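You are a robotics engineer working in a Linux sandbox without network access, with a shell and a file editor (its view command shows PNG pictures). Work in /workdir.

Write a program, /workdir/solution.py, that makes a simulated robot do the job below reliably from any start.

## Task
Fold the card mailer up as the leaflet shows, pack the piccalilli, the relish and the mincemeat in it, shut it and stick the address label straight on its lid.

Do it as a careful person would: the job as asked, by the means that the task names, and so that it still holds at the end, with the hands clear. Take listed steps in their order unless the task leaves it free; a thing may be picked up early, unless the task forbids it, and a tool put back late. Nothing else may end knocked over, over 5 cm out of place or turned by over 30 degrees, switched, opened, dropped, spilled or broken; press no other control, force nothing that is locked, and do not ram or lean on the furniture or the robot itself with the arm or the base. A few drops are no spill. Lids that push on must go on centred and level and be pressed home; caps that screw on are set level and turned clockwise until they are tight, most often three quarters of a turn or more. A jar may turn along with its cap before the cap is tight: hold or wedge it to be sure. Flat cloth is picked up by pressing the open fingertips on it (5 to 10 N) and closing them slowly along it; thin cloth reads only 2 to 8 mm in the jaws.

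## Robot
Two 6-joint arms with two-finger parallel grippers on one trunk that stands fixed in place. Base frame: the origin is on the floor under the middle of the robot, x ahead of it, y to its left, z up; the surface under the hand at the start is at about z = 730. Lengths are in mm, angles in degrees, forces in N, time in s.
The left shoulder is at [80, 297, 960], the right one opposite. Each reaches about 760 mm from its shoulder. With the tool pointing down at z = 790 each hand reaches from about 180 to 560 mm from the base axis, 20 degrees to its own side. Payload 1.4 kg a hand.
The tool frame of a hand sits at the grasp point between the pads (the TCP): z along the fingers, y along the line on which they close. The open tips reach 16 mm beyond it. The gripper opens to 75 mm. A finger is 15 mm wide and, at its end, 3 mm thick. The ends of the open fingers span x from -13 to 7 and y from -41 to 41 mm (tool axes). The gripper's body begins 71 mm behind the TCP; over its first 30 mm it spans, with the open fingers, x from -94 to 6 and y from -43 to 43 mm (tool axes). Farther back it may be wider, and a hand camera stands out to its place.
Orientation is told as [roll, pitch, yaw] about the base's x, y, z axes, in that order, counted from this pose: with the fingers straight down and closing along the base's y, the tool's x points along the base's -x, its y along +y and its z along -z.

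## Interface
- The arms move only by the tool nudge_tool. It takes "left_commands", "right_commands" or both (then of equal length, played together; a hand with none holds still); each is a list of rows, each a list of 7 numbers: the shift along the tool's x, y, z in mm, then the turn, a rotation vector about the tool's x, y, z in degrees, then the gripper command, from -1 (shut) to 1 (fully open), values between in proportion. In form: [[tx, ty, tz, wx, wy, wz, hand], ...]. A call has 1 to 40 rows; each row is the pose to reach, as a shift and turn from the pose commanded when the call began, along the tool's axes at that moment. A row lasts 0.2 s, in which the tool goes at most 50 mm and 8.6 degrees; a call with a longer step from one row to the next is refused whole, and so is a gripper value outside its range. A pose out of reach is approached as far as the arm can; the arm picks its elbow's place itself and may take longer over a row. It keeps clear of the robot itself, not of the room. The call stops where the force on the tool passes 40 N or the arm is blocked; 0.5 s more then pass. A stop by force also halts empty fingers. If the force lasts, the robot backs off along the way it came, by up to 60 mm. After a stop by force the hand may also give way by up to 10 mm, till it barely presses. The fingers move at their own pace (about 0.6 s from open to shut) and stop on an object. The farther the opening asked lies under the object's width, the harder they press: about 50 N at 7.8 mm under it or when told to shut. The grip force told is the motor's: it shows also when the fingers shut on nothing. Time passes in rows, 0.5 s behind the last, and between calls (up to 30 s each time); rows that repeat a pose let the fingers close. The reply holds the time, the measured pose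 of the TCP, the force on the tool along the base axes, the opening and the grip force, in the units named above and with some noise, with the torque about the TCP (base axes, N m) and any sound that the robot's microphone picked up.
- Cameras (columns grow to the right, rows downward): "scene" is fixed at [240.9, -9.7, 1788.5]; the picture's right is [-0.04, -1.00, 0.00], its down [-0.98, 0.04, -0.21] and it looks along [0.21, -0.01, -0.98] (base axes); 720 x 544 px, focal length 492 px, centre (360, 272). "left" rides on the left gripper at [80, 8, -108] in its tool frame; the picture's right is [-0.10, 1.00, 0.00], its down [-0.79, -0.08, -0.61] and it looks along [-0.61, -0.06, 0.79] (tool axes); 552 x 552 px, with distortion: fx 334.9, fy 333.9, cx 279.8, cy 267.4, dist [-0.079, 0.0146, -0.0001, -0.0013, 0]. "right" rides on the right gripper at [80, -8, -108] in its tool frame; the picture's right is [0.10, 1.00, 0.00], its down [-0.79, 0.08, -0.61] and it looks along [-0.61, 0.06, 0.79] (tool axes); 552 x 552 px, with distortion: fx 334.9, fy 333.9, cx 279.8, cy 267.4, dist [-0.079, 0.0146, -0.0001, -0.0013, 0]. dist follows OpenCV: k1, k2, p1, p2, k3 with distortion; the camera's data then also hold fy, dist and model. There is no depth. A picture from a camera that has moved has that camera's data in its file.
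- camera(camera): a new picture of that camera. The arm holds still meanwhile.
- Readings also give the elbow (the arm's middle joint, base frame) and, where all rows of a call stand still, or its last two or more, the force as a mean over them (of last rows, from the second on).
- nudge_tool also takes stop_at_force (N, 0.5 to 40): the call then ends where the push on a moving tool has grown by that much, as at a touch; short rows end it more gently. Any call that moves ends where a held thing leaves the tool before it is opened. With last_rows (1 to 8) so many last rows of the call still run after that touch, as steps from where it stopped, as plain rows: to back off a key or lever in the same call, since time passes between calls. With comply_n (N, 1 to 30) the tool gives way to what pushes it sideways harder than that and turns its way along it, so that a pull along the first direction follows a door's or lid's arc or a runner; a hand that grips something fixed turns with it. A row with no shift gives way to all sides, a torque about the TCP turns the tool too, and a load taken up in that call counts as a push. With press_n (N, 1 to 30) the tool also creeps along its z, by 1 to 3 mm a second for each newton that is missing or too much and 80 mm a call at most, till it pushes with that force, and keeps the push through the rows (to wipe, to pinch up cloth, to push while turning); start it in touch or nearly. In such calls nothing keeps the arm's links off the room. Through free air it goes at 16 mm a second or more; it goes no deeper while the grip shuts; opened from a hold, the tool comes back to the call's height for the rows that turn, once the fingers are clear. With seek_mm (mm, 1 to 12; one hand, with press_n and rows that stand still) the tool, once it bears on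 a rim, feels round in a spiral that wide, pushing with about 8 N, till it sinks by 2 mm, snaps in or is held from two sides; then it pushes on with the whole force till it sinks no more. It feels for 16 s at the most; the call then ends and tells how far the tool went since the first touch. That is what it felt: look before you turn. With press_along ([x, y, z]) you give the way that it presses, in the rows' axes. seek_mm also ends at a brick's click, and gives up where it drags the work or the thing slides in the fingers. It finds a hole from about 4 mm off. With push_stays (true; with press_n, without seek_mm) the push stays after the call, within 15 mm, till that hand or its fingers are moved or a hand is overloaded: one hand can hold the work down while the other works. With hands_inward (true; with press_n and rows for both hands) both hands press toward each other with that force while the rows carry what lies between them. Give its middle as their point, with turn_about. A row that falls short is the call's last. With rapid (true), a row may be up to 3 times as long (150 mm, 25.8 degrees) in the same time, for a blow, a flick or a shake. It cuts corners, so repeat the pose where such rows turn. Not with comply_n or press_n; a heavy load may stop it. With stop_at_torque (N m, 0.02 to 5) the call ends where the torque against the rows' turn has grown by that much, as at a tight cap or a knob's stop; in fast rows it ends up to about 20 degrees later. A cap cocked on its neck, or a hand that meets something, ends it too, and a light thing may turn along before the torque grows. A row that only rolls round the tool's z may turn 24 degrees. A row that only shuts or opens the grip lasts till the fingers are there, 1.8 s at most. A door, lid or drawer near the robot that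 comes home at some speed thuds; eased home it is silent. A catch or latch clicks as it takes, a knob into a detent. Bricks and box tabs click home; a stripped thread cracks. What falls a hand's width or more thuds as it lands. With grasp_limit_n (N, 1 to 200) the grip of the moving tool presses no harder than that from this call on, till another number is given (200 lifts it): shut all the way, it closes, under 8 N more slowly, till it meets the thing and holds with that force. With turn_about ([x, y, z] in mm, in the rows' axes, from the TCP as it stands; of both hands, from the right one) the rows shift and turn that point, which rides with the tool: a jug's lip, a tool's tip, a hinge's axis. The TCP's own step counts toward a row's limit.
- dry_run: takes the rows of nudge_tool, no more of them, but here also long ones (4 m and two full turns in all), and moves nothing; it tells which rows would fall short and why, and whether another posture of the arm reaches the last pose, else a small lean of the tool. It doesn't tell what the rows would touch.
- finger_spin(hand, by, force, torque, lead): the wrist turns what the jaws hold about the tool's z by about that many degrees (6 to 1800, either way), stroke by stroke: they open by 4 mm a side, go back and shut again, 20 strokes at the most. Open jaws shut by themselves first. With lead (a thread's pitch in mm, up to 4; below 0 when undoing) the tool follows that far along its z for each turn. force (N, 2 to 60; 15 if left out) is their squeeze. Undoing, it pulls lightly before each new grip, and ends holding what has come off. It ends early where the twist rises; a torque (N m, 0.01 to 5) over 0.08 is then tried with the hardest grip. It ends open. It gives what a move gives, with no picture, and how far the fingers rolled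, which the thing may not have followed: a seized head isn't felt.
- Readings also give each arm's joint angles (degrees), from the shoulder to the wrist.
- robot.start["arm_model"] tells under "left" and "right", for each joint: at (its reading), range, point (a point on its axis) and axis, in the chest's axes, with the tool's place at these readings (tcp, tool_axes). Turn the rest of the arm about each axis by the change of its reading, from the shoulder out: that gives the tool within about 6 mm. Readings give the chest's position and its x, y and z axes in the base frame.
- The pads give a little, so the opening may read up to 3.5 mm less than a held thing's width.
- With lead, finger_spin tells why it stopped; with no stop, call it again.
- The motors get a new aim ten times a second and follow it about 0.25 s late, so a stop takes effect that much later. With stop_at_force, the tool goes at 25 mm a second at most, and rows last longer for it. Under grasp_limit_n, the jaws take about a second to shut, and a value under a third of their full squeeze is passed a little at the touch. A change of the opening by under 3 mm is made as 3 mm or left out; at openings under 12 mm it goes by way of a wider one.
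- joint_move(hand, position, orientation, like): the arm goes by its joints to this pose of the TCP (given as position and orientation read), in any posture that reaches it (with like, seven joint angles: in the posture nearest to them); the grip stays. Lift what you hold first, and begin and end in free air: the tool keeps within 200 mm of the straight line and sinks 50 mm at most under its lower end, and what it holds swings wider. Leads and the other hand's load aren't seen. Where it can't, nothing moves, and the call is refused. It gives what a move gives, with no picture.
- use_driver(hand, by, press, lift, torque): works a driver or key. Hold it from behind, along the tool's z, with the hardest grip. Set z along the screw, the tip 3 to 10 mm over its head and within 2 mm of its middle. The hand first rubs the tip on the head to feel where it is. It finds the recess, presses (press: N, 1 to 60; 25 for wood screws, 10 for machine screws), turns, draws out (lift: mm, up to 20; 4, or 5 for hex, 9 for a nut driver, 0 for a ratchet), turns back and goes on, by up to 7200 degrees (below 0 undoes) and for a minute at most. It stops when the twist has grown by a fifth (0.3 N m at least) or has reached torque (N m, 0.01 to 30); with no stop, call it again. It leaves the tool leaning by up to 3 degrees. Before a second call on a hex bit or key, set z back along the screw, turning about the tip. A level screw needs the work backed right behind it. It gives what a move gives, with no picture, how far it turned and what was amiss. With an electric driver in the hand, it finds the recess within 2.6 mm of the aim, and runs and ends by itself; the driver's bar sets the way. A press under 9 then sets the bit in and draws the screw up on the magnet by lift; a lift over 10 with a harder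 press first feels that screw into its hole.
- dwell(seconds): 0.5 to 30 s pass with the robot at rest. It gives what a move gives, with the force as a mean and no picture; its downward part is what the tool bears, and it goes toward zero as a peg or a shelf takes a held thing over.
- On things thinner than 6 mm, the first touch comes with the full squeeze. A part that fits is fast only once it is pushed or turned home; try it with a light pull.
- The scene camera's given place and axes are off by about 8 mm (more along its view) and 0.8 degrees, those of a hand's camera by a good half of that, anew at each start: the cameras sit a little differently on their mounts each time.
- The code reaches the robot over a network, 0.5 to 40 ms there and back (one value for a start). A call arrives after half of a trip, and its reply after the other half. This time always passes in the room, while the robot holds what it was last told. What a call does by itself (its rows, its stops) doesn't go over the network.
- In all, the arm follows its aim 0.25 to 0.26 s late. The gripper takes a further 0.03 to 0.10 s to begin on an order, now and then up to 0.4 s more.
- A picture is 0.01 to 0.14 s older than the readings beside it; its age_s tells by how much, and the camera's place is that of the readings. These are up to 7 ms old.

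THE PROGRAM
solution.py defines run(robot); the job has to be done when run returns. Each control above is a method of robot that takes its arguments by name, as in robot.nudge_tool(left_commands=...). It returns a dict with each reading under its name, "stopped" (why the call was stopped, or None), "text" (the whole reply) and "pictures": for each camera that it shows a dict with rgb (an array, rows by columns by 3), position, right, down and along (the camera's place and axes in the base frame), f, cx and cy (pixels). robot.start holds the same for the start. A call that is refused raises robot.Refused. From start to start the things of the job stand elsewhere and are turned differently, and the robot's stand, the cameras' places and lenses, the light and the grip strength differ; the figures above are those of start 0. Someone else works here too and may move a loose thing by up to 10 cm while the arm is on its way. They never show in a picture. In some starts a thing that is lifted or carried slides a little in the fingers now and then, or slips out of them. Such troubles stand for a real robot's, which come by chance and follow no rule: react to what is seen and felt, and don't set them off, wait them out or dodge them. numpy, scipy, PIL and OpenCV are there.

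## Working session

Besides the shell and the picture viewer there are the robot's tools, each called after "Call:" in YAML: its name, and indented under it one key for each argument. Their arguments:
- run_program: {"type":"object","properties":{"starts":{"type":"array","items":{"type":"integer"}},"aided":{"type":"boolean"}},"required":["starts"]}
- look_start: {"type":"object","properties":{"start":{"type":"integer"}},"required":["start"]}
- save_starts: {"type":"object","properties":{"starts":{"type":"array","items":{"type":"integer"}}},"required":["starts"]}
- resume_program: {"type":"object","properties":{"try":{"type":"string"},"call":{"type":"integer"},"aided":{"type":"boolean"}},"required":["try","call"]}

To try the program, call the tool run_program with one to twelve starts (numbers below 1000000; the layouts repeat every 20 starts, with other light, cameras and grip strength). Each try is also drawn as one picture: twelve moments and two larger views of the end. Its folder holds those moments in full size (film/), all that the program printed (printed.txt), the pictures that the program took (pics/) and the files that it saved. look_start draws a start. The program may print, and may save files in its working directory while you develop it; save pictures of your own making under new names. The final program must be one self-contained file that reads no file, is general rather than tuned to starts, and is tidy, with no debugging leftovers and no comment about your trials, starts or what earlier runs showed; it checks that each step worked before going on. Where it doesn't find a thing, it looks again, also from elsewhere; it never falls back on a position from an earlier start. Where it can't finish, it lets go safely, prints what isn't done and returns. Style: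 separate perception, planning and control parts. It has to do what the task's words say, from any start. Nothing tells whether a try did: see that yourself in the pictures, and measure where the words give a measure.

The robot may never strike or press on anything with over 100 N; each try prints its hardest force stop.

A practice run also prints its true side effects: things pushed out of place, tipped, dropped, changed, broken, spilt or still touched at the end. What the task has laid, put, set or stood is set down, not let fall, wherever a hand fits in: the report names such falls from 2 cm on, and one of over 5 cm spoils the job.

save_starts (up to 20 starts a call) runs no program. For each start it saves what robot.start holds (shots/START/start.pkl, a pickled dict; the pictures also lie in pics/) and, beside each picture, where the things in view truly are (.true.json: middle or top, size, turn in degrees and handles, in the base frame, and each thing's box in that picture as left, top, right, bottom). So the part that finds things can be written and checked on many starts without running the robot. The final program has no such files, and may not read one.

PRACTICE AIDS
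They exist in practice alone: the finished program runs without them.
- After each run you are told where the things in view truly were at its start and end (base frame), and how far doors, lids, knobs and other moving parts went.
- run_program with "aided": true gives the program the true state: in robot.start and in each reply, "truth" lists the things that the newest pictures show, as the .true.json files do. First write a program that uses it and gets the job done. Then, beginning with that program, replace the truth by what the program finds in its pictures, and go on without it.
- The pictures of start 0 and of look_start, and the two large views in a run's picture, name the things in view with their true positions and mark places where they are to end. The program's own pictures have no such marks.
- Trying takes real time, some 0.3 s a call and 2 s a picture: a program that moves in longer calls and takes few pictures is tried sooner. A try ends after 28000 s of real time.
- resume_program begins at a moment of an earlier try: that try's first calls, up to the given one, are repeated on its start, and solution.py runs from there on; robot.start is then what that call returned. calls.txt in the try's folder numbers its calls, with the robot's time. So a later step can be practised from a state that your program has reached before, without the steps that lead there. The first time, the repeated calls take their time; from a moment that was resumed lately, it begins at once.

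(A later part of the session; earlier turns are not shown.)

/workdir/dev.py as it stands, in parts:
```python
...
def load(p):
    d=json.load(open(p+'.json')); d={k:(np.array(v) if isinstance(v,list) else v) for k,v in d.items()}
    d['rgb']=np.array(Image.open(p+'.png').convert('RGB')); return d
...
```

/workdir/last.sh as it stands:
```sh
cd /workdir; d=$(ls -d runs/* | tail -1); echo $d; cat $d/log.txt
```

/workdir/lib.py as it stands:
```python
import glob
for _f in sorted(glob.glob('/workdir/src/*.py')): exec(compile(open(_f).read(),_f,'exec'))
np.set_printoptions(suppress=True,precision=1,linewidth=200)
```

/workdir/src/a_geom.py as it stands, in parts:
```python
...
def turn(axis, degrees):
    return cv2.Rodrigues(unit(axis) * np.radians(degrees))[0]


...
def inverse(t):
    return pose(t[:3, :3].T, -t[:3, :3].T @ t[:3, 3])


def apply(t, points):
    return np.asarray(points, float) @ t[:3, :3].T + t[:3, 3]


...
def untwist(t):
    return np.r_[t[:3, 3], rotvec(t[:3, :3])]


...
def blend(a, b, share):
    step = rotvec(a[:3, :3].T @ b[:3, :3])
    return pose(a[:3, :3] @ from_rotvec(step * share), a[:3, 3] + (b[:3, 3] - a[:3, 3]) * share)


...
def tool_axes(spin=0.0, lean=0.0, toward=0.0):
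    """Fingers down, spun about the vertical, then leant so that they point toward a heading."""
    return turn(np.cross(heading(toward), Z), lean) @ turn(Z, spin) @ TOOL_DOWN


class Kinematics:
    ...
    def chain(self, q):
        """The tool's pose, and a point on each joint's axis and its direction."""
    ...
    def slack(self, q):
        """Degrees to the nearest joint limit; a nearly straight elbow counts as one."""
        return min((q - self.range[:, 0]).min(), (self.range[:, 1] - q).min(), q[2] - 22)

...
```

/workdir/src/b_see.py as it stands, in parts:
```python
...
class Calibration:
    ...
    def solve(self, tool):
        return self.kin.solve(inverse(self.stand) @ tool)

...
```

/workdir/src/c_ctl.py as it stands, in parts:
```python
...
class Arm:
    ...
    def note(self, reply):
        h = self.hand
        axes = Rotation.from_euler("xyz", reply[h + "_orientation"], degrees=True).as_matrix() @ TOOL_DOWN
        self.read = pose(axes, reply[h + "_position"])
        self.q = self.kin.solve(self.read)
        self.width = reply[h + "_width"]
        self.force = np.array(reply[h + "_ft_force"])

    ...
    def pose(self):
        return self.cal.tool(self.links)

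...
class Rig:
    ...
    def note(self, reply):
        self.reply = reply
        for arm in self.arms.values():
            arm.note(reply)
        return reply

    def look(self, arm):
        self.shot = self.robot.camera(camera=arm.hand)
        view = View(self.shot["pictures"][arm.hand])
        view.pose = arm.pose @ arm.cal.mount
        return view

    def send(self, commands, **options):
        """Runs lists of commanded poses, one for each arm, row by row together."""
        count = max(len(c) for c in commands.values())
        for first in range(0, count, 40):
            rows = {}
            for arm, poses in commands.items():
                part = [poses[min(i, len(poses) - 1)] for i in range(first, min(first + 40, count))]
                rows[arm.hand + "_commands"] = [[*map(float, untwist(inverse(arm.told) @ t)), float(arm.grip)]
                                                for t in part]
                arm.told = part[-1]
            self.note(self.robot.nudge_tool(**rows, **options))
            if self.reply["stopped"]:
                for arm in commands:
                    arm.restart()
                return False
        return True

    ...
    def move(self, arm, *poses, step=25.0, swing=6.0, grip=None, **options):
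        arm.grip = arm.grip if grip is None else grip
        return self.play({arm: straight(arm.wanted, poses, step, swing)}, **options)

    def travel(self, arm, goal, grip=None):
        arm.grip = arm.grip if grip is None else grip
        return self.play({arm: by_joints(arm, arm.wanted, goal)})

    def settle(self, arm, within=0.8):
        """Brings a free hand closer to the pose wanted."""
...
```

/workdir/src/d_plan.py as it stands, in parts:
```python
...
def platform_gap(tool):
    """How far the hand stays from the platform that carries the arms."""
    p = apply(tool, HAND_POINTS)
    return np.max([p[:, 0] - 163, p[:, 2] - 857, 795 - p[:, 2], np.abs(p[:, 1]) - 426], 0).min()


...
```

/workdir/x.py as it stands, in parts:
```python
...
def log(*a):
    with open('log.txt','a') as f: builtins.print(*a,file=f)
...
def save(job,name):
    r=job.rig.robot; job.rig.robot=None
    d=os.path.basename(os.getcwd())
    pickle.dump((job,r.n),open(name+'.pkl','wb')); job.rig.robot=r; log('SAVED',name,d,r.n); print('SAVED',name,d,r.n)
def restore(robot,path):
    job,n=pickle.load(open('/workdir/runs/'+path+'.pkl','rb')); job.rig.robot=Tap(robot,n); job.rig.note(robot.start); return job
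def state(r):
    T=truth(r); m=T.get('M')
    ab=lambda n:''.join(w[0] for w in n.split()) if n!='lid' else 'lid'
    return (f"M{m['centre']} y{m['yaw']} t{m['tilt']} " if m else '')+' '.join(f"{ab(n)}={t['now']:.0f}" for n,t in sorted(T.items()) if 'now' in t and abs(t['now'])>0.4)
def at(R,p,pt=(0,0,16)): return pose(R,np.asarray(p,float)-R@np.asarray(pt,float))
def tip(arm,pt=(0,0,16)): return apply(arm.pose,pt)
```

View /workdir/v/a.png

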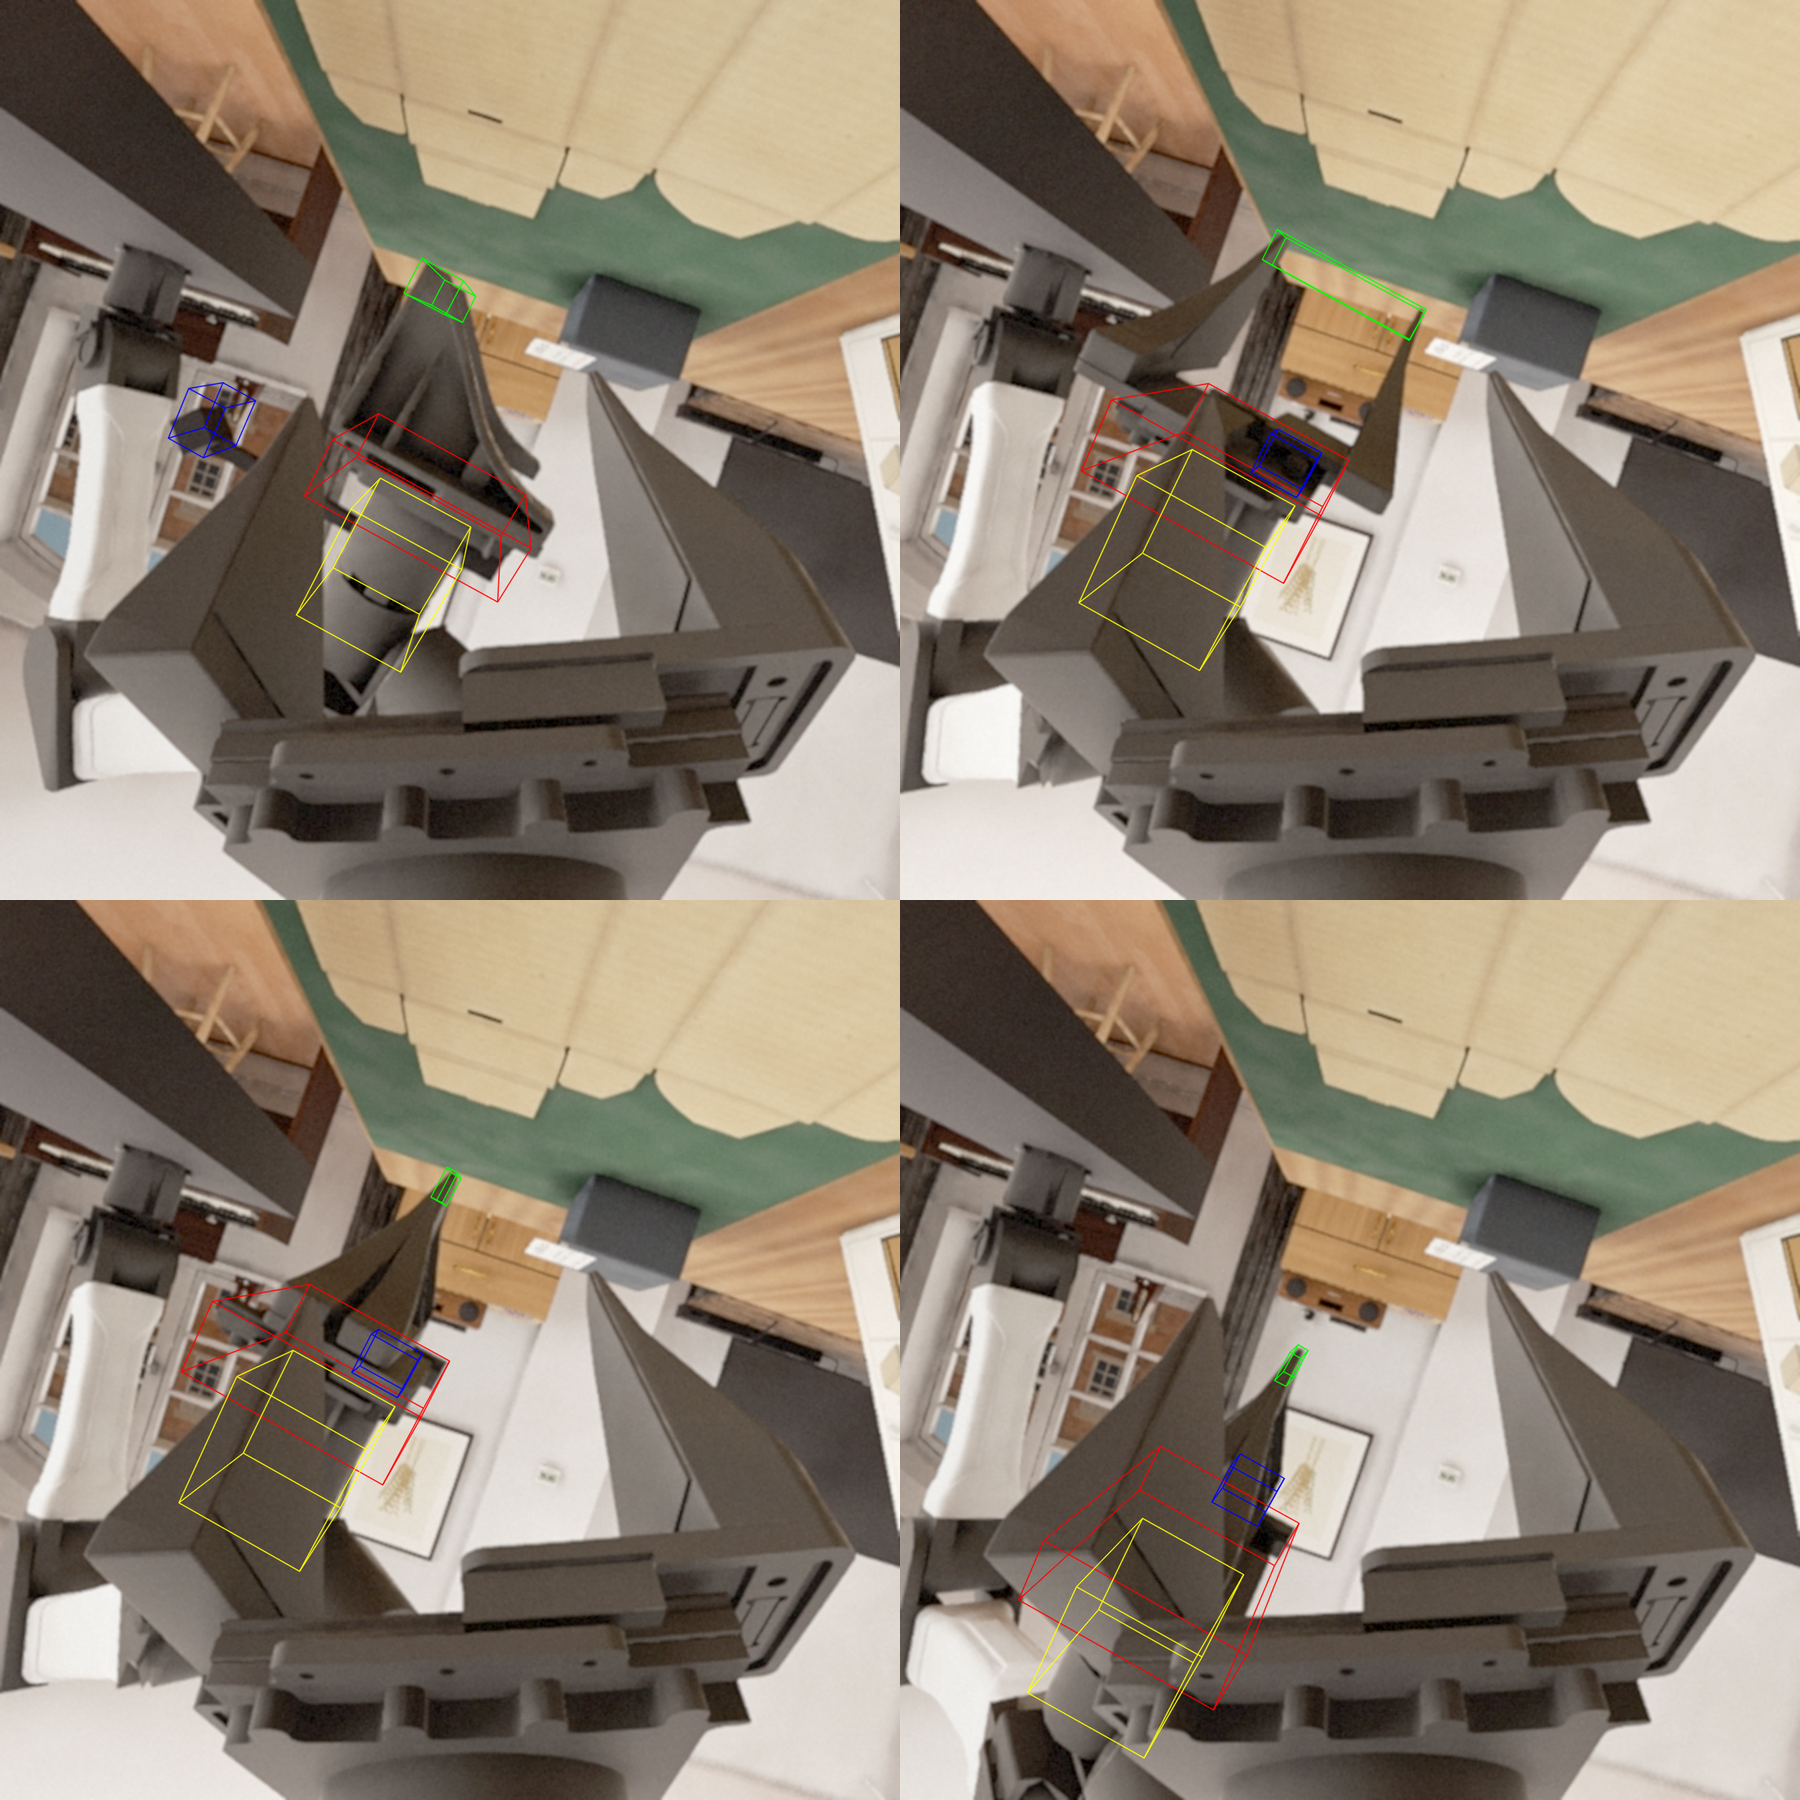

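```bash
cd /workdir && cat > solution.py <<'E'
import sys; sys.path.insert(0,'/workdir')
from x import *
def run(robot):
    job=restore(robot,'006_start2/survey'); rig=job.rig; R_=job.right; L_=job.left
    B=job.box; Bi=inverse(B); PT=(7,0,16)
    rig.note(rig.robot.camera(camera='scene'))
    def rep(a,s=''): log(s,a.hand[0],'tip',apply(Bi,tip(a,PT)),'want',apply(Bi@a.wanted,PT),'F',a.force,state(rig.reply))
    def go(a,R,*ps,**k): rig.move(a,*[at(R,apply(B,p),PT) for p in ps],**k); rep(a)
    RL=tool_axes(-50,35,-70)
    rig.travel(L_,at(RL,apply(B,(25,50,70)),PT),grip=-1)
    go(L_,RL,(25,50,6)); rig.settle(L_); go(L_,RL,(25,50,-8),step=3)
    R=turn(Y,-15)@tool_axes(90,30,90)
    rig.travel(R_,at(R,apply(B,(-114,-45,70)),PT),grip=-1)
    go(R_,R,(-114,-45,4)); rig.settle(R_); rep(R_)
    go(R_,R,(-114,-45,-3),step=2)
    go(R_,R,(-101,-45,-3),step=3); rig.look(R_); log(state(rig.shot))
    def arc(a,r): return (-51.5-r*np.cos(np.radians(a))-3,-45,-1.5+r*np.sin(np.radians(a)))
    for a in (10,25,45): go(R_,R,arc(a,45),step=3)
    rig.look(R_); log(state(rig.shot))
    go(R_,R,arc(60,42),arc(75,40),arc(90,40),step=4)
    rig.note(rig.robot.camera(camera='scene')); log(state(rig.reply))
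    go(R_,R,arc(70,42),arc(45,55),arc(30,70),step=4)
    rig.note(rig.robot.dwell(seconds=5)); log(state(rig.reply))
    save(job,'a')
E
```

```text
(no output)
```

Call:
resume_program:
  try: "006_start2"
  call: 62
  aided: true

```text
start 2: the program crashed; ended at 157 s after 1 calls; force stops 0; side effects: none; picture: runs/010_start2/film.png
truly, at the start (base frame, mm): card mailer middle [347.0, -30.0, 740.0], turned -90.0 degrees; piccalilli middle [340.0, 287.0, 758.0], turned 177.0 degrees; card mailer inside top [351.0, -30.0, 742.0], turned -90.0 degrees; relish middle [282.0, 208.0, 758.0], turned -91.0 degrees; mincemeat middle [600.0, 274.0, 758.0], turned -96.0 degrees; address label middle [461.0, -365.0, 814.0], turned -90.0 degrees; card mailer left inner wall middle [348.0, 147.0, 740.0], turned to -0.0 degrees (shut 90.0, open 0.0); card mailer right outer wall middle [346.0, -147.0, 740.0], turned to 0.0 degrees (shut 90.0, open 0.0); card mailer right front ear middle [270.0, -139.0, 740.0], turned to -0.0 degrees (shut 90.0, open 0.0); card mailer front wall middle [269.0, -29.0, 740.0], turned to 0.0 degrees (shut 90.0, open 0.0); card mailer right wall top middle [346.0, -177.0, 740.0], turned to -0.0 degrees (shut 90.0, open 0.0); card mailer left wall top middle [348.0, 118.0, 740.0], turned to -0.0 degrees (shut 90.0, open 0.0); card mailer right inner wall middle [346.0, -206.0, 740.0], turned to -0.0 degrees (shut 90.0, open 0.0); card mailer right back ear middle [423.0, -140.0, 740.0], turned to 0.0 degrees (shut 90.0, open 0.0); card mailer left outer wall middle [347.0, 88.0, 740.0], turned to 0.0 degrees (shut 90.0, open 0.0); card mailer back wall middle [425.0, -30.0, 740.0], turned to -0.0 degrees (shut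 90.0, open 0.0)
truly, at the end (base frame, mm): piccalilli middle [340.0, 287.0, 758.0], turned 177.0 degrees; mincemeat middle [600.0, 274.0, 758.0], turned -96.0 degrees; address label middle [461.0, -365.0, 814.0], turned -90.0 degrees; label feeder middle [513.0, -365.0, 776.0], turned -90.0 degrees; card mailer right front ear middle [270.0, -139.0, 740.0], turned to -0.0 degrees (shut 90.0, open 0.0)
truly, parts that move: card mailer left inner wall turns from 90 (shut) to 0 (open) degrees: -0 at the start, -0 to -0 on the way, -0 at the end; card mailer right outer wall turns from 90 (shut) to 0 (open) degrees: 0 at the start, 0 to 0 on the way, 0 at the end; card mailer right front ear turns from 90 (shut) to 0 (open) degrees: -0 at the start, -0 to -0 on the way, -0 at the end; card mailer front wall turns from 90 (shut) to 0 (open) degrees: 0 at the start, 0 to 0 on the way, 0 at the end; card mailer right wall top turns from 90 (shut) to 0 (open) degrees: -0 at the start, -0 to -0 on the way, -0 at the end; card mailer left wall top turns from 90 (shut) to 0 (open) degrees: -0 at the start, -0 to -0 on the way, -0 at the end; card mailer right inner wall turns from 90 (shut) to 0 (open) degrees: -0 at the start, -0 to -0 on the way, -0 at the end; card mailer right back ear turns from 90 (shut) to 0 (open) degrees: 0 at the start, 0 to 0 on the way, 0 at the end
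Traceback (most recent call last):
  File "solution.py", line 6, in run
    rig.note(rig.robot.camera(camera='scene'))
    ~~~~~~~~^^^^^^^^^^^^^^^^^^^^^^^^^^^^^^^^^^
  File "/workdir/src/c_ctl.py", line 104, in note
    arm.note(reply)
    ~~~~~~~~^^^^^^^
  File "/workdir/src/c_ctl.py", line 29, in note
    axes = Rotation.from_euler("xyz", reply[h + "_orientation"], degrees=True).as_matrix() @ TOOL_DOWN
                                      ~~~~~^^^^^^^^^^^^^^^^^^^^
KeyError: 'left_orientation'
```

```bash
cd /workdir && sh last.sh
```

```text
runs/010_start2cat: runs/010_start2/log.txt: No such file or directory
```

```bash
cd /workdir && cat >> x.py <<'E'
def scene(rig,s=''):
    r=rig.robot.camera(camera='scene'); log('scene',s,state(r)); return r
E
sed -i "s/rig.note(rig.robot.camera(camera='scene')); log(state(rig.reply))/scene(rig)/; s/rig.note(rig.robot.camera(camera='scene'))/scene(rig)/" solution.py
```

```text
(no output)
```

Call:
resume_program:
  try: "006_start2"
  call: 62
  aided: true

```text
start 2: the program ran to its end; ended at 201 s after 23 calls; force stops 0; side effects: parcel is still touched; picture: runs/011_start2/film.png
truly, at the start (base frame, mm): card mailer middle [347.0, -30.0, 740.0], turned -90.0 degrees; piccalilli middle [340.0, 287.0, 758.0], turned 177.0 degrees; card mailer inside top [351.0, -30.0, 742.0], turned -90.0 degrees; relish middle [282.0, 208.0, 758.0], turned -91.0 degrees; mincemeat middle [600.0, 274.0, 758.0], turned -96.0 degrees; address label middle [461.0, -365.0, 814.0], turned -90.0 degrees; card mailer left inner wall middle [348.0, 147.0, 740.0], turned to -0.0 degrees (shut 90.0, open 0.0); card mailer right outer wall middle [346.0, -147.0, 740.0], turned to 0.0 degrees (shut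 90.0, open 0.0); card mailer right front ear middle [270.0, -139.0, 740.0], turned to -0.0 degrees (shut 90.0, open 0.0); card mailer front wall middle [269.0, -29.0, 740.0], turned to 0.0 degrees (shut 90.0, open 0.0); card mailer right wall top middle [346.0, -177.0, 740.0], turned to -0.0 degrees (shut 90.0, open 0.0); card mailer left wall top middle [348.0, 118.0, 740.0], turned to -0.0 degrees (shut 90.0, open 0.0); card mailer right inner wall middle [346.0, -206.0, 740.0], turned to -0.0 degrees (shut 90.0, open 0.0); card mailer right back ear middle [423.0, -140.0, 740.0], turned to 0.0 degrees (shut 90.0, open 0.0); card mailer left outer wall middle [347.0, 88.0, 740.0], turned to 0.0 degrees (shut 90.0, open 0.0); card mailer back wall middle [425.0, -30.0, 740.0], turned to -0.0 degrees (shut 90.0, open 0.0)
truly, at the end (base frame, mm): card mailer middle [347.0, -30.0, 740.0], turned -90.0 degrees; piccalilli middle [340.0, 287.0, 758.0], turned 177.0 degrees; card mailer inside top [351.0, -30.0, 742.0], turned -90.0 degrees; relish middle [282.0, 208.0, 758.0], turned -91.0 degrees; mincemeat middle [600.0, 274.0, 758.0], turned -96.0 degrees; address label middle [461.0, -365.0, 814.0], turned -90.0 degrees; card mailer left outer wall middle [348.0, 88.0, 740.0], turned to 0.0 degrees (shut 90.0, open 0.0); parcel project board middle [414.0, -30.0, 734.0], turned -90.0 degrees; card mailer left back ear middle [424.0, 79.0, 740.0], turned to 0.0 degrees (shut 90.0, open 0.0); card mailer back wall middle [425.0, -30.0, 740.0], turned to 0.0 degrees (shut 90.0, open 0.0); card mailer front wall middle [269.0, -29.0, 740.0], turned to -0.0 degrees (shut 90.0, open 0.0); card mailer right front ear middle [270.0, -139.0, 740.0], turned to -0.0 degrees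 (shut 90.0, open 0.0); card mailer left wall top middle [348.0, 117.0, 740.0], turned to -0.0 degrees (shut 90.0, open 0.0); card mailer left front ear middle [271.0, 80.0, 740.0], turned to 0.0 degrees (shut 90.0, open 0.0); card mailer left inner wall middle [348.0, 146.0, 740.0], turned to -0.0 degrees (shut 90.0, open 0.0); card mailer left lid wing middle [503.0, 68.0, 740.0], turned to 0.0 degrees (shut 90.0, open 0.0)
truly, parts that move: card mailer left inner wall turns from 90 (shut) to 0 (open) degrees: -0 at the start, -0 to -0 on the way, -0 at the end; card mailer right outer wall turns from 90 (shut) to 0 (open) degrees: 0 at the start, 0 to 0 on the way, -0 at the end; card mailer right front ear turns from 90 (shut) to 0 (open) degrees: -0 at the start, -0 to -0 on the way, -0 at the end; card mailer front wall turns from 90 (shut) to 0 (open) degrees: 0 at the start, 0 to 0 on the way, -0 at the end; card mailer right wall top turns from 90 (shut) to 0 (open) degrees: -0 at the start, -0 to -0 on the way, -0 at the end; card mailer left wall top turns from 90 (shut) to 0 (open) degrees: -0 at the start, -0 to -0 on the way, -0 at the end; card mailer right inner wall turns from 90 (shut) to 0 (open) degrees: -0 at the start, -0 to -0 on the way, -0 at the end; card mailer right back ear turns from 90 (shut) to 0 (open) degrees: 0 at the start, 0 to 0 on the way, -0 at the end
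SAVED a 011_start2 85
```

```bash
cd /workdir && sh last.sh
```

```text
runs/011_start2
scene  M[347.0, -30.0, 740.0] y-90.0 t0 
 l tip [21.  48.6  4.8] want [25. 50.  6.] F [ 0.  -0.4  2.4] M[347.0, -30.0, 740.0] y-90.0 t0 
 l tip [24.8 50.7 -1. ] want [25. 50. -8.] F [-1.5  2.6  8.8] M[347.0, -30.0, 740.0] y-90.0 t0 
   call 70 nudge_tool right hand out of reach, approached as far as the arm can: row 26 (row 26: the arm would meet the robot's body; short by 9.0 mm and 2.0 degrees)
   call 71 nudge_tool right hand out of reach, approached as far as the arm can: row 3 (row 3: the arm would meet the robot's body; short by 8.0 mm and 0.0 degrees)
 r tip [-114.5  -59.5    9.4] want [-114.  -45.    4.] F [0.  0.3 3. ] M[347.0, -30.0, 740.0] y-90.0 t0 
   call 72 nudge_tool right hand out of reach, approached as far as the arm can: row 1 (row 1: the arm would meet the robot's body; short by 4.0 mm and 2.0 degrees)
 r tip [-111.3  -53.9   12.1] want [-114.  -45.    4.] F [ 1.4 -0.7  3.9] M[347.0, -30.0, 740.0] y-90.0 t0 
 r tip [-110.3  -53.2    8. ] want [-114.  -45.   -3.] F [-0.4 -0.8  4.7] M[347.0, -30.0, 740.0] y-90.0 t0 
 r tip [-90.6 -49.8   8.5] want [-101.  -45.   -3.] F [-4.  -2.   2.5] M[347.0, -30.0, 740.0] y-90.0 t0 
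M[347.0, -30.0, 740.0] y-90.0 t0 
 r tip [-87.4 -49.6  19.4] want [-98.8 -45.    6.3] F [-1.1  0.4 -4.8] M[347.0, -30.0, 740.0] y-90.0 t0 
 r tip [-83.7 -50.2  30.4] want [-95.3 -45.   17.5] F [-1.4  0.6 -6.1] M[347.0, -30.0, 740.0] y-90.0 t0 
 r tip [-74.2 -51.5  42.7] want [-86.3 -45.   30.3] F [-0.7 -0.1 -5. ] M[347.0, -30.0, 740.0] y-90.0 t0 
M[347.0, -30.0, 740.0] y-90.0 t0 
 r tip [-43.8 -55.1  48.5] want [-54.5 -45.   38.5] F [-5.2 -2.5  0.4] M[347.0, -30.0, 740.0] y-90.0 t0 
scene  M[347.0, -30.0, 740.0] y-90.0 t0 
 r tip [-107.7  -50.8   45.1] want [-115.1  -45.    33.5] F [ 4.3  3.  -2.8] M[347.0, -30.0, 740.0] y-90.0 t0 
M[347.0, -30.0, 740.0] y-90.0 t0 
SAVED a 011_start2 85
```

```bash
cd /workdir && cat > solution.py <<'E'
import sys; sys.path.insert(0,'/workdir')
from x import *
import time
def run(robot):
    job=restore(robot,'006_start2/survey'); rig=job.rig; R_=job.right; L_=job.left
    rng=np.random.default_rng(1)
    rig.travel(R_,pose(tool_axes(35,20,35),(400,-120,880)),grip=-1)
    def dry(a,poses,g):
        rows=[[*map(float,untwist(inverse(a.told)@t)),g] for t in poses]
        return robot.dry_run(**{a.hand+'_commands':rows})
    out=[]
    t0=time.time()
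    while len(out)<150:
        A=tool_axes(rng.uniform(-70,150),rng.uniform(0,55),rng.uniform(-180,180))
        p=vec(330,rng.uniform(-220,60),rng.uniform(750,800))
        path=[pose(A,p-X*s) for s in range(0,170,10)]
        ok=[R_.kin.slack(R_.kin.solve(t))>2 for t in path]
        path=path[:ok.index(False)] if False in ok else path
        if len(path)<3 or platform_gap(path[0])<40 or platform_gap(path[-1])>-10: continue
        g=float(rng.choice([-1,1]))
        r=dry(R_,path,g); out.append((path,g,r['text']))
        if len(out)<4: log({k:v for k,v in r.items()})
    pickle.dump((R_.kin,out),open('dryA.pkl','wb'))
    rig.travel(L_,pose(tool_axes(-50,35,-70),(372,20,790)) if False else pose(tool_axes(-50,25,-60),(372,120,820)),grip=-1)
    rig.travel(R_,pose(tool_axes(35,20,35),(400,-220,880)),grip=-1)
    out=[]
    for AL in (tool_axes(-50,35,-70),tool_axes(-130,30,-70),tool_axes(30,30,-60),tool_axes(-45,0,-60)):
        rig.travel(L_,pose(AL,(372,20,790)))
        n=0
        while n<50:
            A=tool_axes(rng.uniform(-70,150),rng.uniform(0,45),rng.uniform(-60,180))
            p=vec(372+rng.uniform(-70,100),-210,790+rng.uniform(-20,40))
            path=[pose(A,p+Y*s) for s in range(0,240,10)]
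            if min(R_.kin.slack(R_.kin.solve(t)) for t in path)<2 or platform_gap(path[0])<40: continue
            r=dry(R_,path,-1.0); out.append((L_.read,path,r['text'])); n+=1
            if len(out)<3: log(r['text'])
    pickle.dump((L_.kin,R_.kin,out),open('dryB.pkl','wb'))
E
```

```text
(no output)
```

Call:
resume_program:
  try: "006_start2"
  call: 62

```text
start 2: the program ran to its end; ended at 197 s after 357 calls; force stops 0; side effects: none; picture: runs/012_start2/film.png
truly, at the start (base frame, mm): card mailer middle [347.0, -30.0, 740.0], turned -90.0 degrees; piccalilli middle [340.0, 287.0, 758.0], turned 177.0 degrees; card mailer inside top [351.0, -30.0, 742.0], turned -90.0 degrees; relish middle [282.0, 208.0, 758.0], turned -91.0 degrees; mincemeat middle [600.0, 274.0, 758.0], turned -96.0 degrees; address label middle [461.0, -365.0, 814.0], turned -90.0 degrees; card mailer left inner wall middle [348.0, 147.0, 740.0], turned to -0.0 degrees (shut 90.0, open 0.0); card mailer right outer wall middle [346.0, -147.0, 740.0], turned to 0.0 degrees (shut 90.0, open 0.0); card mailer right front ear middle [270.0, -139.0, 740.0], turned to -0.0 degrees (shut 90.0, open 0.0); card mailer front wall middle [269.0, -29.0, 740.0], turned to 0.0 degrees (shut 90.0, open 0.0); card mailer right wall top middle [346.0, -177.0, 740.0], turned to -0.0 degrees (shut 90.0, open 0.0); card mailer left wall top middle [348.0, 118.0, 740.0], turned to -0.0 degrees (shut 90.0, open 0.0); card mailer right inner wall middle [346.0, -206.0, 740.0], turned to -0.0 degrees (shut 90.0, open 0.0); card mailer right back ear middle [423.0, -140.0, 740.0], turned to 0.0 degrees (shut 90.0, open 0.0); card mailer left outer wall middle [347.0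, 88.0, 740.0], turned to 0.0 degrees (shut 90.0, open 0.0); card mailer back wall middle [425.0, -30.0, 740.0], turned to -0.0 degrees (shut 90.0, open 0.0)
truly, at the end (base frame, mm): card mailer middle [347.0, -30.0, 740.0], turned -90.0 degrees; piccalilli middle [340.0, 287.0, 758.0], turned 177.0 degrees; card mailer inside top [351.0, -30.0, 742.0], turned -90.0 degrees; relish middle [282.0, 208.0, 758.0], turned -91.0 degrees; address label middle [461.0, -365.0, 814.0], turned -90.0 degrees; parcel project board middle [414.0, -30.0, 734.0], turned -90.0 degrees; card mailer back wall middle [425.0, -30.0, 740.0], turned to -0.0 degrees (shut 90.0, open 0.0); card mailer left outer wall middle [347.0, 88.0, 740.0], turned to 0.0 degrees (shut 90.0, open 0.0); card mailer left back ear middle [424.0, 80.0, 740.0], turned to 0.0 degrees (shut 90.0, open 0.0); card mailer left wall top middle [348.0, 118.0, 740.0], turned to -0.0 degrees (shut 90.0, open 0.0); card mailer front wall middle [269.0, -29.0, 740.0], turned to 0.0 degrees (shut 90.0, open 0.0); card mailer left front ear middle [271.0, 81.0, 740.0], turned to -0.0 degrees (shut 90.0, open 0.0); card mailer left inner wall middle [348.0, 147.0, 740.0], turned to -0.0 degrees (shut 90.0, open 0.0); card mailer lid middle [501.0, -30.0, 740.0], turned to -0.0 degrees (shut 90.0, open 0.0); card mailer left lid wing middle [502.0, 68.0, 740.0], turned to 0.0 degrees (shut 90.0, open 0.0); card mailer right inner wall middle [346.0, -206.0, 740.0], turned to -0.0 degrees (shut 90.0, open 0.0)
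truly, parts that move: card mailer left inner wall turns from 90 (shut) to 0 (open) degrees: -0 at the start, -0 to -0 on the way, -0 at the end; card mailer right outer wall turns from 90 (shut) to 0 (open) degrees: 0 at the start, 0 to 0 on the way, 0 at the end; card mailer right front ear turns from 90 (shut) to 0 (open) degrees: -0 at the start, -0 to -0 on the way, -0 at the end; card mailer front wall turns from 90 (shut) to 0 (open) degrees: 0 at the start, 0 to 0 on the way, 0 at the end; card mailer right wall top turns from 90 (shut) to 0 (open) degrees: -0 at the start, -0 to -0 on the way, -0 at the end; card mailer left wall top turns from 90 (shut) to 0 (open) degrees: -0 at the start, -0 to -0 on the way, -0 at the end; card mailer right inner wall turns from 90 (shut) to 0 (open) degrees: -0 at the start, -0 to -0 on the way, -0 at the end; card mailer right back ear turns from 90 (shut) to 0 (open) degrees: 0 at the start, 0 to 0 on the way, 0 at the end
```

```bash
cd /workdir && sh last.sh | cut -c1-900
```

```text
runs/012_start2
{'stopped': None, 'text': "right hand would fall short: row 12, 13, 14, 15, 16, 17 (row 12: the arm would meet the robot's body; short by 11.0 mm and 0.0 degrees; no clear posture reaches the last pose from here)", 'right hand would fall short': "row 12, 13, 14, 15, 16, 17 (row 12: the arm would meet the robot's body; short by 11.0 mm and 0.0 degrees; no clear posture reaches the last pose from here)", 'pictures': {}}
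{'stopped': None, 'text': "right hand would fall short: row 16, 17 (row 16: the arm would meet the robot's body; short by 9.0 mm and 0.0 degrees; no clear posture reaches the last pose from here)", 'right hand would fall short': "row 16, 17 (row 16: the arm would meet the robot's body; short by 9.0 mm and 0.0 degrees; no clear posture reaches the last pose from here)", 'pictures': {}}
{'stopped': None, 'text': "right hand would fall short: row 7, 8, 9, 10, 11, 12, 13 (row 7: the arm would meet the robot's body; short by 9.0 mm and 0.0 degrees; no clear posture reaches the last pose from here; it does with the tool turned by [8.0, 29.0, 0.0] degrees about the base axes)", 'right hand would fall short': "row 7, 8, 9, 10, 11, 12, 13 (row 7: the arm would meet the robot's body; short by 9.0 mm and 0.0 degrees; no clear posture reaches the last pose from here; it does with the tool turned by [8.0, 29.0, 0.0] degrees about the base axes)", 'pictures': {}}
right hand would fall short: row 22, 23, 24 (row 22: the arm would meet the other arm; short by 6.0 mm and 0.0 degrees; no clear posture reaches the last pose from here; it does with the tool turned by [13.0, 6.0, 2.0] degrees about the base axes)
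right hand would fall short: row 22, 23, 24 (row 22: the arm would meet the other arm; short by 10.0 mm and 0.0 degrees; no clear posture reaches the last pose from here; it does with the tool turned by [15.0, -2.0, 3.0] degrees about the base axes)
```

```bash
cd /workdir && cat > t.py <<'E'
from x import *
import re
kin,out=pickle.load(open('runs/012_start2/dryA.pkl','rb'))
def spheres(kin,T,w):
    q=kin.solve(T); _,P,A=kin.chain(q)
    S=[];N=[]
    def add(n,p,r): S.append(np.r_[p,r]); N.append(n)
    for s in (-1,1):
        add('tip',apply(T,(0,s*(w/2+2),12)),5)
        add('fmid',apply(T,(-10,s*(w/2+6),-25)),12)
        for x in (-12,-44,-72): add('froot%d'%x,apply(T,(x,s*(w/2+13),-62)),14)
        for x in (-9,-79): add('body%d'%x,apply(T,(x,s*28,-86)),15)
    add('motor',apply(T,(-44,0,-125)),30); add('wc',apply(T,(-44,0,-166)),30)
    add('cam',apply(T,(80,0,-112)),14); add('br',apply(T,(35,0,-115)),10)
    add('p4',P[3],35)
    for s in (.2,.4,.6,.8): add('fore',P[3]+(P[2]-P[3])*s,33)
    return np.array(S),N
def boxd(p):
    d=np.c_[p[:,0]-162,np.abs(p[:,2]-826)-30]
    return np.linalg.norm(np.maximum(d,0),axis=1)+np.minimum(d.max(1),0)
from collections import defaultdict
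D=defaultdict(list)
for path,g,text in out:
    m=re.search(r'row (\d+): ([^;]*);',text)
    if not m: D['none'].append(min((lambda S:(boxd(S[:,:3])-S[:,3]).min())(spheres(kin,t,37.5*(g+1))[0]) for t in path)); continue
    k=int(m.group(1))-1
    if k==0: continue
    S,N=spheres(kin,blend(path[k-1],path[k],.5),37.5*(g+1)); d=boxd(S[:,:3])-S[:,3]
    nc=[i for i,n in enumerate(N) if n not in('cam','br')]
    i=nc[d[nc].argmin()]
    D[N[i]+' '+m.group(2)[-12:]].append((round(d[i]),round(d[N.index('cam')]),round(S[i,2])))
for k,v in D.items(): print(k,sorted(v) if k!='none' else np.round(v))
kl,kr,out=pickle.load(open('runs/012_start2/dryB.pkl','rb'))
D=defaultdict(list)
for TL,path,text in out:
    SL,NL=spheres(kl,TL,0)
    def gap(t,cam):
        S,N=spheres(kr,t,0); d=np.linalg.norm(SL[:,None,:3]-S[None,:,:3],axis=2)-SL[:,None,3]-S[None,:,3]
        if not cam:
            ic=[i for i,n in enumerate(N) if n in('cam','br')]; d[ic]=999; d[:,ic]=999
        i,j=np.unravel_index(d.argmin(),d.shape); return round(d[i,j]),NL[i],N[j]
    m=re.search(r'row (\d+): ([^;]*);',text)
    if not m: D['none'].append((min(gap(t,0)[0] for t in path),min(gap(t,1)[0] for t in path))); continue
    k=int(m.group(1))-1
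    if k==0: continue
    t=blend(path[k-1],path[k],.5); g=gap(t,0)
    D[' '.join(sorted(x.split('-')[0] for x in g[1:]))].append((g[0],gap(t,1)[0]))
for k,v in D.items(): print(k,sorted(v))
E
python t.py
```

```text
body-79 robot's body [(-7, 51, 808), (-6, 142, 849), (-3, 45, 799), (-3, 143, 850), (-2, 65, 833), (-2, 95, 862), (-2, 150, 844), (-1, 71, 858), (1, 81, 783), (1, 139, 842), (1, 143, 833), (3, 138, 868), (3, 143, 822), (4, 36, 842), (4, 130, 820), (5, 59, 870), (6, 51, 873), (6, 130, 848), (6, 133, 860), (8, 112, 863), (8, 126, 853), (9, 115, 850), (9, 122, 857)]
body-9 robot's body [(-9, -9, 844), (-7, -3, 821), (-6, 0, 807), (-6, 0, 843), (-6, 25, 854), (-5, 10, 837), (-4, 1, 861), (-3, -6, 858), (-2, 4, 846), (-2, 13, 807), (-1, 10, 861), (0, 13, 837), (0, 27, 819), (0, 31, 815), (1, 3, 855), (2, 24, 822), (2, 55, 854), (3, 7, 841), (6, 23, 837), (19, -1, 846), (24, 8, 843), (26, -7, 867), (26, -2, 849), (33, 13, 846), (35, 0, 849), (36, 3, 844), (40, -6, 835), (41, 11, 864), (42, 8, 840), (42, 17, 848), (43, -3, 843), (52, 15, 831), (57, 4, 853), (59, 0, 862), (60, 6, 852), (61, 1, 841), (64, 12, 852), (65, 9, 850), (66, 4, 873), (68, 17, 835), (69, -4, 849), (79, -2, 841), (79, 11, 870), (81, 1, 860), (81, 4, 864), (82, -2, 827), (84, 10, 850), (87, 1, 840), (87, 14, 833), (94, 9, 847), (94, 13, 863), (97, 8, 848), (99, 11, 851), (99, 11, 854), (105, 14, 845)]
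froot-12 robot's body [(-28, 17, 825), (-26, 33, 823), (-25, 36, 839), (-25, 51, 811), (-24, 26, 827), (-23, 2, 844), (-21, 8, 819), (-20, 17, 808), (-19, 18, 812), (-19, 19, 838), (-19, 67, 840), (-17, 5, 836), (-15, 15, 833), (-14, 47, 830), (-10, 7, 827), (-9, 21, 827), (-9, 34, 832), (-6, -4, 815), (-6, 6, 824), (-6, 21, 788), (-4, 2, 822), (-3, 35, 839), (-2, 0, 820), (-2, 8, 815), (-1, -5, 819), (6, -5, 786), (10, 4, 831), (11, 9, 827), (19, 1, 845), (20, 9, 810), (25, 14, 869), (26, 8, 839), (33, 1, 841), (35, 15, 822), (38, -1, 816), (44, 2, 836), (47, 1, 838), (48, -4, 846), (55, 8, 841), (60, -2, 812), (65, 8, 817), (66, 11, 841), (74, 7, 841), (76, 5, 810), (85, 17, 854)]
none [-14.   1.   6. -27.   3. -10.]
fmid robot's body [(-21, 5, 805), (31, -8, 777), (44, 3, 777)]
motor robot's body [(-4, 25, 872)]
froot-72 robot's body [(-14, 102, 824), (-13, 102, 828), (-12, 104, 827), (-11, 121, 828), (-10, 123, 822), (-9, 140, 825), (-8, 143, 838), (-7, 137, 832), (-7, 147, 843), (-6, 86, 806), (-1, 120, 817), (9, 156, 847)]
tip robot's body [(-20, 17, 811), (3, 3, 790), (5, 53, 789), (69, 0, 819)]
wc robot's body [(43, 15, 892)]
body body [(-25, -25), (-21, -21), (-20, -20), (-19, -19), (-18, -18), (-16, -16), (-15, -15), (-15, -15), (-14, -14), (-13, -13), (-13, -13), (-12, -12), (-11, -11), (-11, -11), (-11, -11), (-10, -10), (-10, -10), (-10, -10), (-9, -9), (-9, -9), (-7, -7), (-7, -7), (-7, -7), (-4, -4), (-3, -3), (-3, -3), (-3, -3), (-2, -2), (-2, -2), (-1, -1), (0, 0), (0, 0), (0, 0), (0, 0), (0, 0), (0, 0), (1, 1), (1, 1), (1, 1), (4, 4), (4, 4), (5, 5), (5, 5), (7, 7), (8, 8), (9, 9), (12, 12), (15, -5), (16, -13), (17, 17), (18, -9), (18, 18), (18, 18), (18, 18), (19, -8), (19, 19), (19, 19), (20, 20), (21, 10), (21, 21), (22, 22), (23, 23), (24, -20), (25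, 25), (26, 25), (28, 28), (28, 28), (28, 28), (29, 29), (30, 30), (30, 30), (31, 16), (31, 31), (35, 35), (35, 35), (36, 36), (37, -20), (38, 38), (41, 41), (41, 41), (43, -12), (44, -11), (44, -4), (46, 46), (47, 47), (49, 49), (53, 0)]
none [(-23, -23), (-20, -20), (-19, -19), (-13, -13), (-10, -10), (-9, -9), (-8, -8), (-6, -6), (-6, -6), (-5, -5), (-4, -4), (-3, -3), (-2, -2), (0, -6), (0, 0), (0, 0), (2, 0), (2, 2), (2, 2), (3, 3), (7, 7), (9, 6), (9, 9), (9, 9), (10, 10), (11, 4), (12, -4), (13, 13), (16, 16), (16, 16), (20, 0), (20, 4), (29, -16), (30, -20), (30, -19), (30, 16), (32, 32), (33, 33), (34, 2), (35, -17), (39, 39), (40, -11), (41, -18), (50, 36)]
body froot [(-24, -24), (-22, -22), (-20, -20), (-18, -18), (-16, -16), (-16, -16), (-12, -12), (-11, -11), (-11, -11), (-10, -10), (-10, -10), (-8, -8), (-6, -6), (-6, -6), (-5, -5), (-5, -5), (-3, -3), (-3, -3), (-2, -10), (-2, -2), (-1, -1), (0, -6), (0, 0), (1, 1), (1, 1), (2, 2), (4, 4), (5, 5), (6, 6), (7, 7), (8, 8), (8, 8), (8, 8), (8, 8), (9, -14), (9, 9), (11, 11), (11, 11), (13, 13), (13, 13), (14, 14), (16, 16), (18, 18), (20, 20), (21, -4), (22, 22), (23, 23), (26, -16), (26, 26), (29, 29)]
froot froot [(-24, -24), (-23, -23), (-19, -19), (-14, -14), (-12, -12)]
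froot motor [(-2, -2), (10, 10)]
body wc [(17, 17)]
body motor [(31, 31), (36, 36)]
fmid froot [(-18, -18), (6, 3), (22, -5)]
```

```bash
cd /workdir && cat > t.py <<'E'
from x import *
import re
from collections import defaultdict
def boxes(w):
    B={'body':((-94,6),(-43,43),(-101,-71)),'motor':((-72,-16),(-28,28),(-200,-101)),'cam':((66,94),(-20,20),(-126,-96)),'br':((0,80),(-8,8),(-122,-108))}
    for s in (-1,1):
        ys=lambda t:tuple(sorted((s*w/2,s*(w/2+t))))
        B['tip%d'%s]=((-13,7),ys(4),(-20,16)); B['fm%d'%s]=((-45,3),ys(8),(-71,-20))
    return {k:np.array(v,float) for k,v in B.items()}
def pts(b): 
    g=np.meshgrid(*[np.linspace(lo,hi,int((hi-lo)/9)+2) for lo,hi in b]); p=np.stack(g,-1).reshape(-1,3)
    return p[((p==b[:,0])|(p==b[:,1])).sum(1)>=2]
def sdf(p,b):
    d=np.abs(p-b.mean(1))-(b[:,1]-b[:,0])/2
    return np.linalg.norm(np.maximum(d,0),axis=1)+np.minimum(d.max(1),0)
kin,out=pickle.load(open('runs/012_start2/dryA.pkl','rb'))
PL=np.array([(-200,162),(-425,425),(796,856)],float)
D=defaultdict(list)
for path,g,text in out:
    m=re.search(r'row (\d+): ([^;]*);',text)
    if not m or m.group(1)=='1': continue
    k=int(m.group(1))-1; t=blend(path[k-1],path[k],.5)
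    d={n:sdf(apply(t,pts(b)),PL).min() for n,b in boxes(37.5*(g+1)).items()}; n=min(d,key=d.get); D[n].append(round(d[n]))
for k,v in D.items(): print(k,sorted(v))
kl,kr,out=pickle.load(open('runs/012_start2/dryB.pkl','rb'))
B=boxes(0); P={n:pts(b) for n,b in B.items()}
D=defaultdict(list)
def gap(TL,t):
    r=inverse(TL)@t; ri=inverse(r)
    d={(a,b):min(sdf(apply(r,P[b]),B[a]).min(),sdf(apply(ri,P[a]),B[b]).min()) for a in B for b in B}; n=min(d,key=d.get); return round(d[n]),' '.join(sorted(x.rstrip('-1') for x in n))
for TL,path,text in out:
    m=re.search(r'row (\d+): ([^;]*);',text)
    if not m: D['none'].append(min(gap(TL,t) for t in path[-8:])); continue
    k=int(m.group(1))-1
    if k==0: continue
    g=gap(TL,blend(path[k-1],path[k],.5)); D[g[1]].append(g[0])
for k,v in D.items(): print(k,sorted(v))
E
python t.py
```

```text
body [-16, -15, -14, -12, -11, -11, -11, -10, -10, -10, -9, -9, -9, -9, -9, -8, -8, -8, -8, -8, -8, -7, -7, -7, -7, -6, -6, -6, -6, -6, -6, -6, -5, -5, -5, -5, -4, -4, -4, -4, -3, -3, -3, -2, -2, -2, -2, -1, -1, -1, -1, 0, 0, 0, 1, 1, 3, 3, 3, 4, 8]
cam [-20, -19, -14, -13, -13, -12, -12, -12, -12, -11, -11, -10, -10, -10, -10, -9, -9, -9, -8, -8, -8, -8, -7, -6, -6, -6, -6, -5, -5, -5, -5, -4, -4, -4, -3, -3, -3, -3, -2, -2, -2, -2, -2, -2, -2, -1, -1, 0, 0, 0, 1, 1, 1, 2, 2, 2, 2, 3, 4, 4, 4, 4, 5, 6, 6, 8, 10, 11]
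fm1 [-19, -14, -11, -9, -9, -8, -6, -6, -6, -4, -3, -2]
fm-1 [-7, -2]
tip1 [-21]
body body [-15, -15, -15, -15, -15, -15, -15, -15, -15, -15, -15, -14, -14, -14, -14, -14, -14, -14, -14, -14, -14, -14, -13, -13, -13, -13, -13, -13, -13, -13, -13, -12, -12, -12, -12, -12, -12, -11, -11, -11, -11, -11, -10, -10, -9, -9, -9, -9, -9, -9, -9, -9, -8, -8, -8, -8, -8, -8, -8, -7, -7, -7, -7, -6, -6, -5, -5, -4, -4, -4, -3, -3, -2, -2, -2, -1, 1, 2, 2, 5, 5, 5, 6, 7, 8, 8, 8, 8, 8, 9, 10, 10, 11, 11, 12, 12, 13, 14, 14, 14, 15, 15, 15, 18, 22, 24, 25, 28, 29, 32, 35, 38, 41, 42]
none [(-22, 'cam motor'), (-16, 'cam motor'), (-15, 'body body'), (-15, 'body body'), (-15, 'body cam'), (-15, 'body cam'), (-15, 'body cam'), (-15, 'body cam'), (-14, 'body body'), (-14, 'body body'), (-13, 'body body'), (-13, 'body body'), (-12, 'body body'), (-12, 'body cam'), (-12, 'body cam'), (-11, 'body body'), (-11, 'body cam'), (-11, 'br cam'), (-10, 'body body'), (-9, 'body body'), (-9, 'body body'), (-8, 'body body'), (-8, 'body body'), (-8, 'br cam'), (-7, 'body body'), (-7, 'body cam'), (-7, 'body cam'), (-6, 'body cam'), (-5, 'body body'), (-5, 'body body'), (-4, 'fm tip'), (-3, 'body cam'), (-2, 'tip tip'), (-2, 'tip tip'), (-1, 'body cam'), (2, 'body body'), (2, 'tip tip'), (3, 'body body'), (5, 'body body'), (10, 'body body'), (14, 'fm tip'), (18, 'body cam'), (19, 'body cam'), (30, 'tip tip')]
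body motor [-11, -4, -4, -2, 2, 2, 5, 5, 10, 13, 19, 24, 24]
cam motor [-27, -24, -18, -18, -17, -15, -15, -7]
body cam [-15, -15, -15, -15, -14, -12, -11, 1]
body br [-15, -15, -13]
body fm [-11, 5]
br cam [-3, 1]
```

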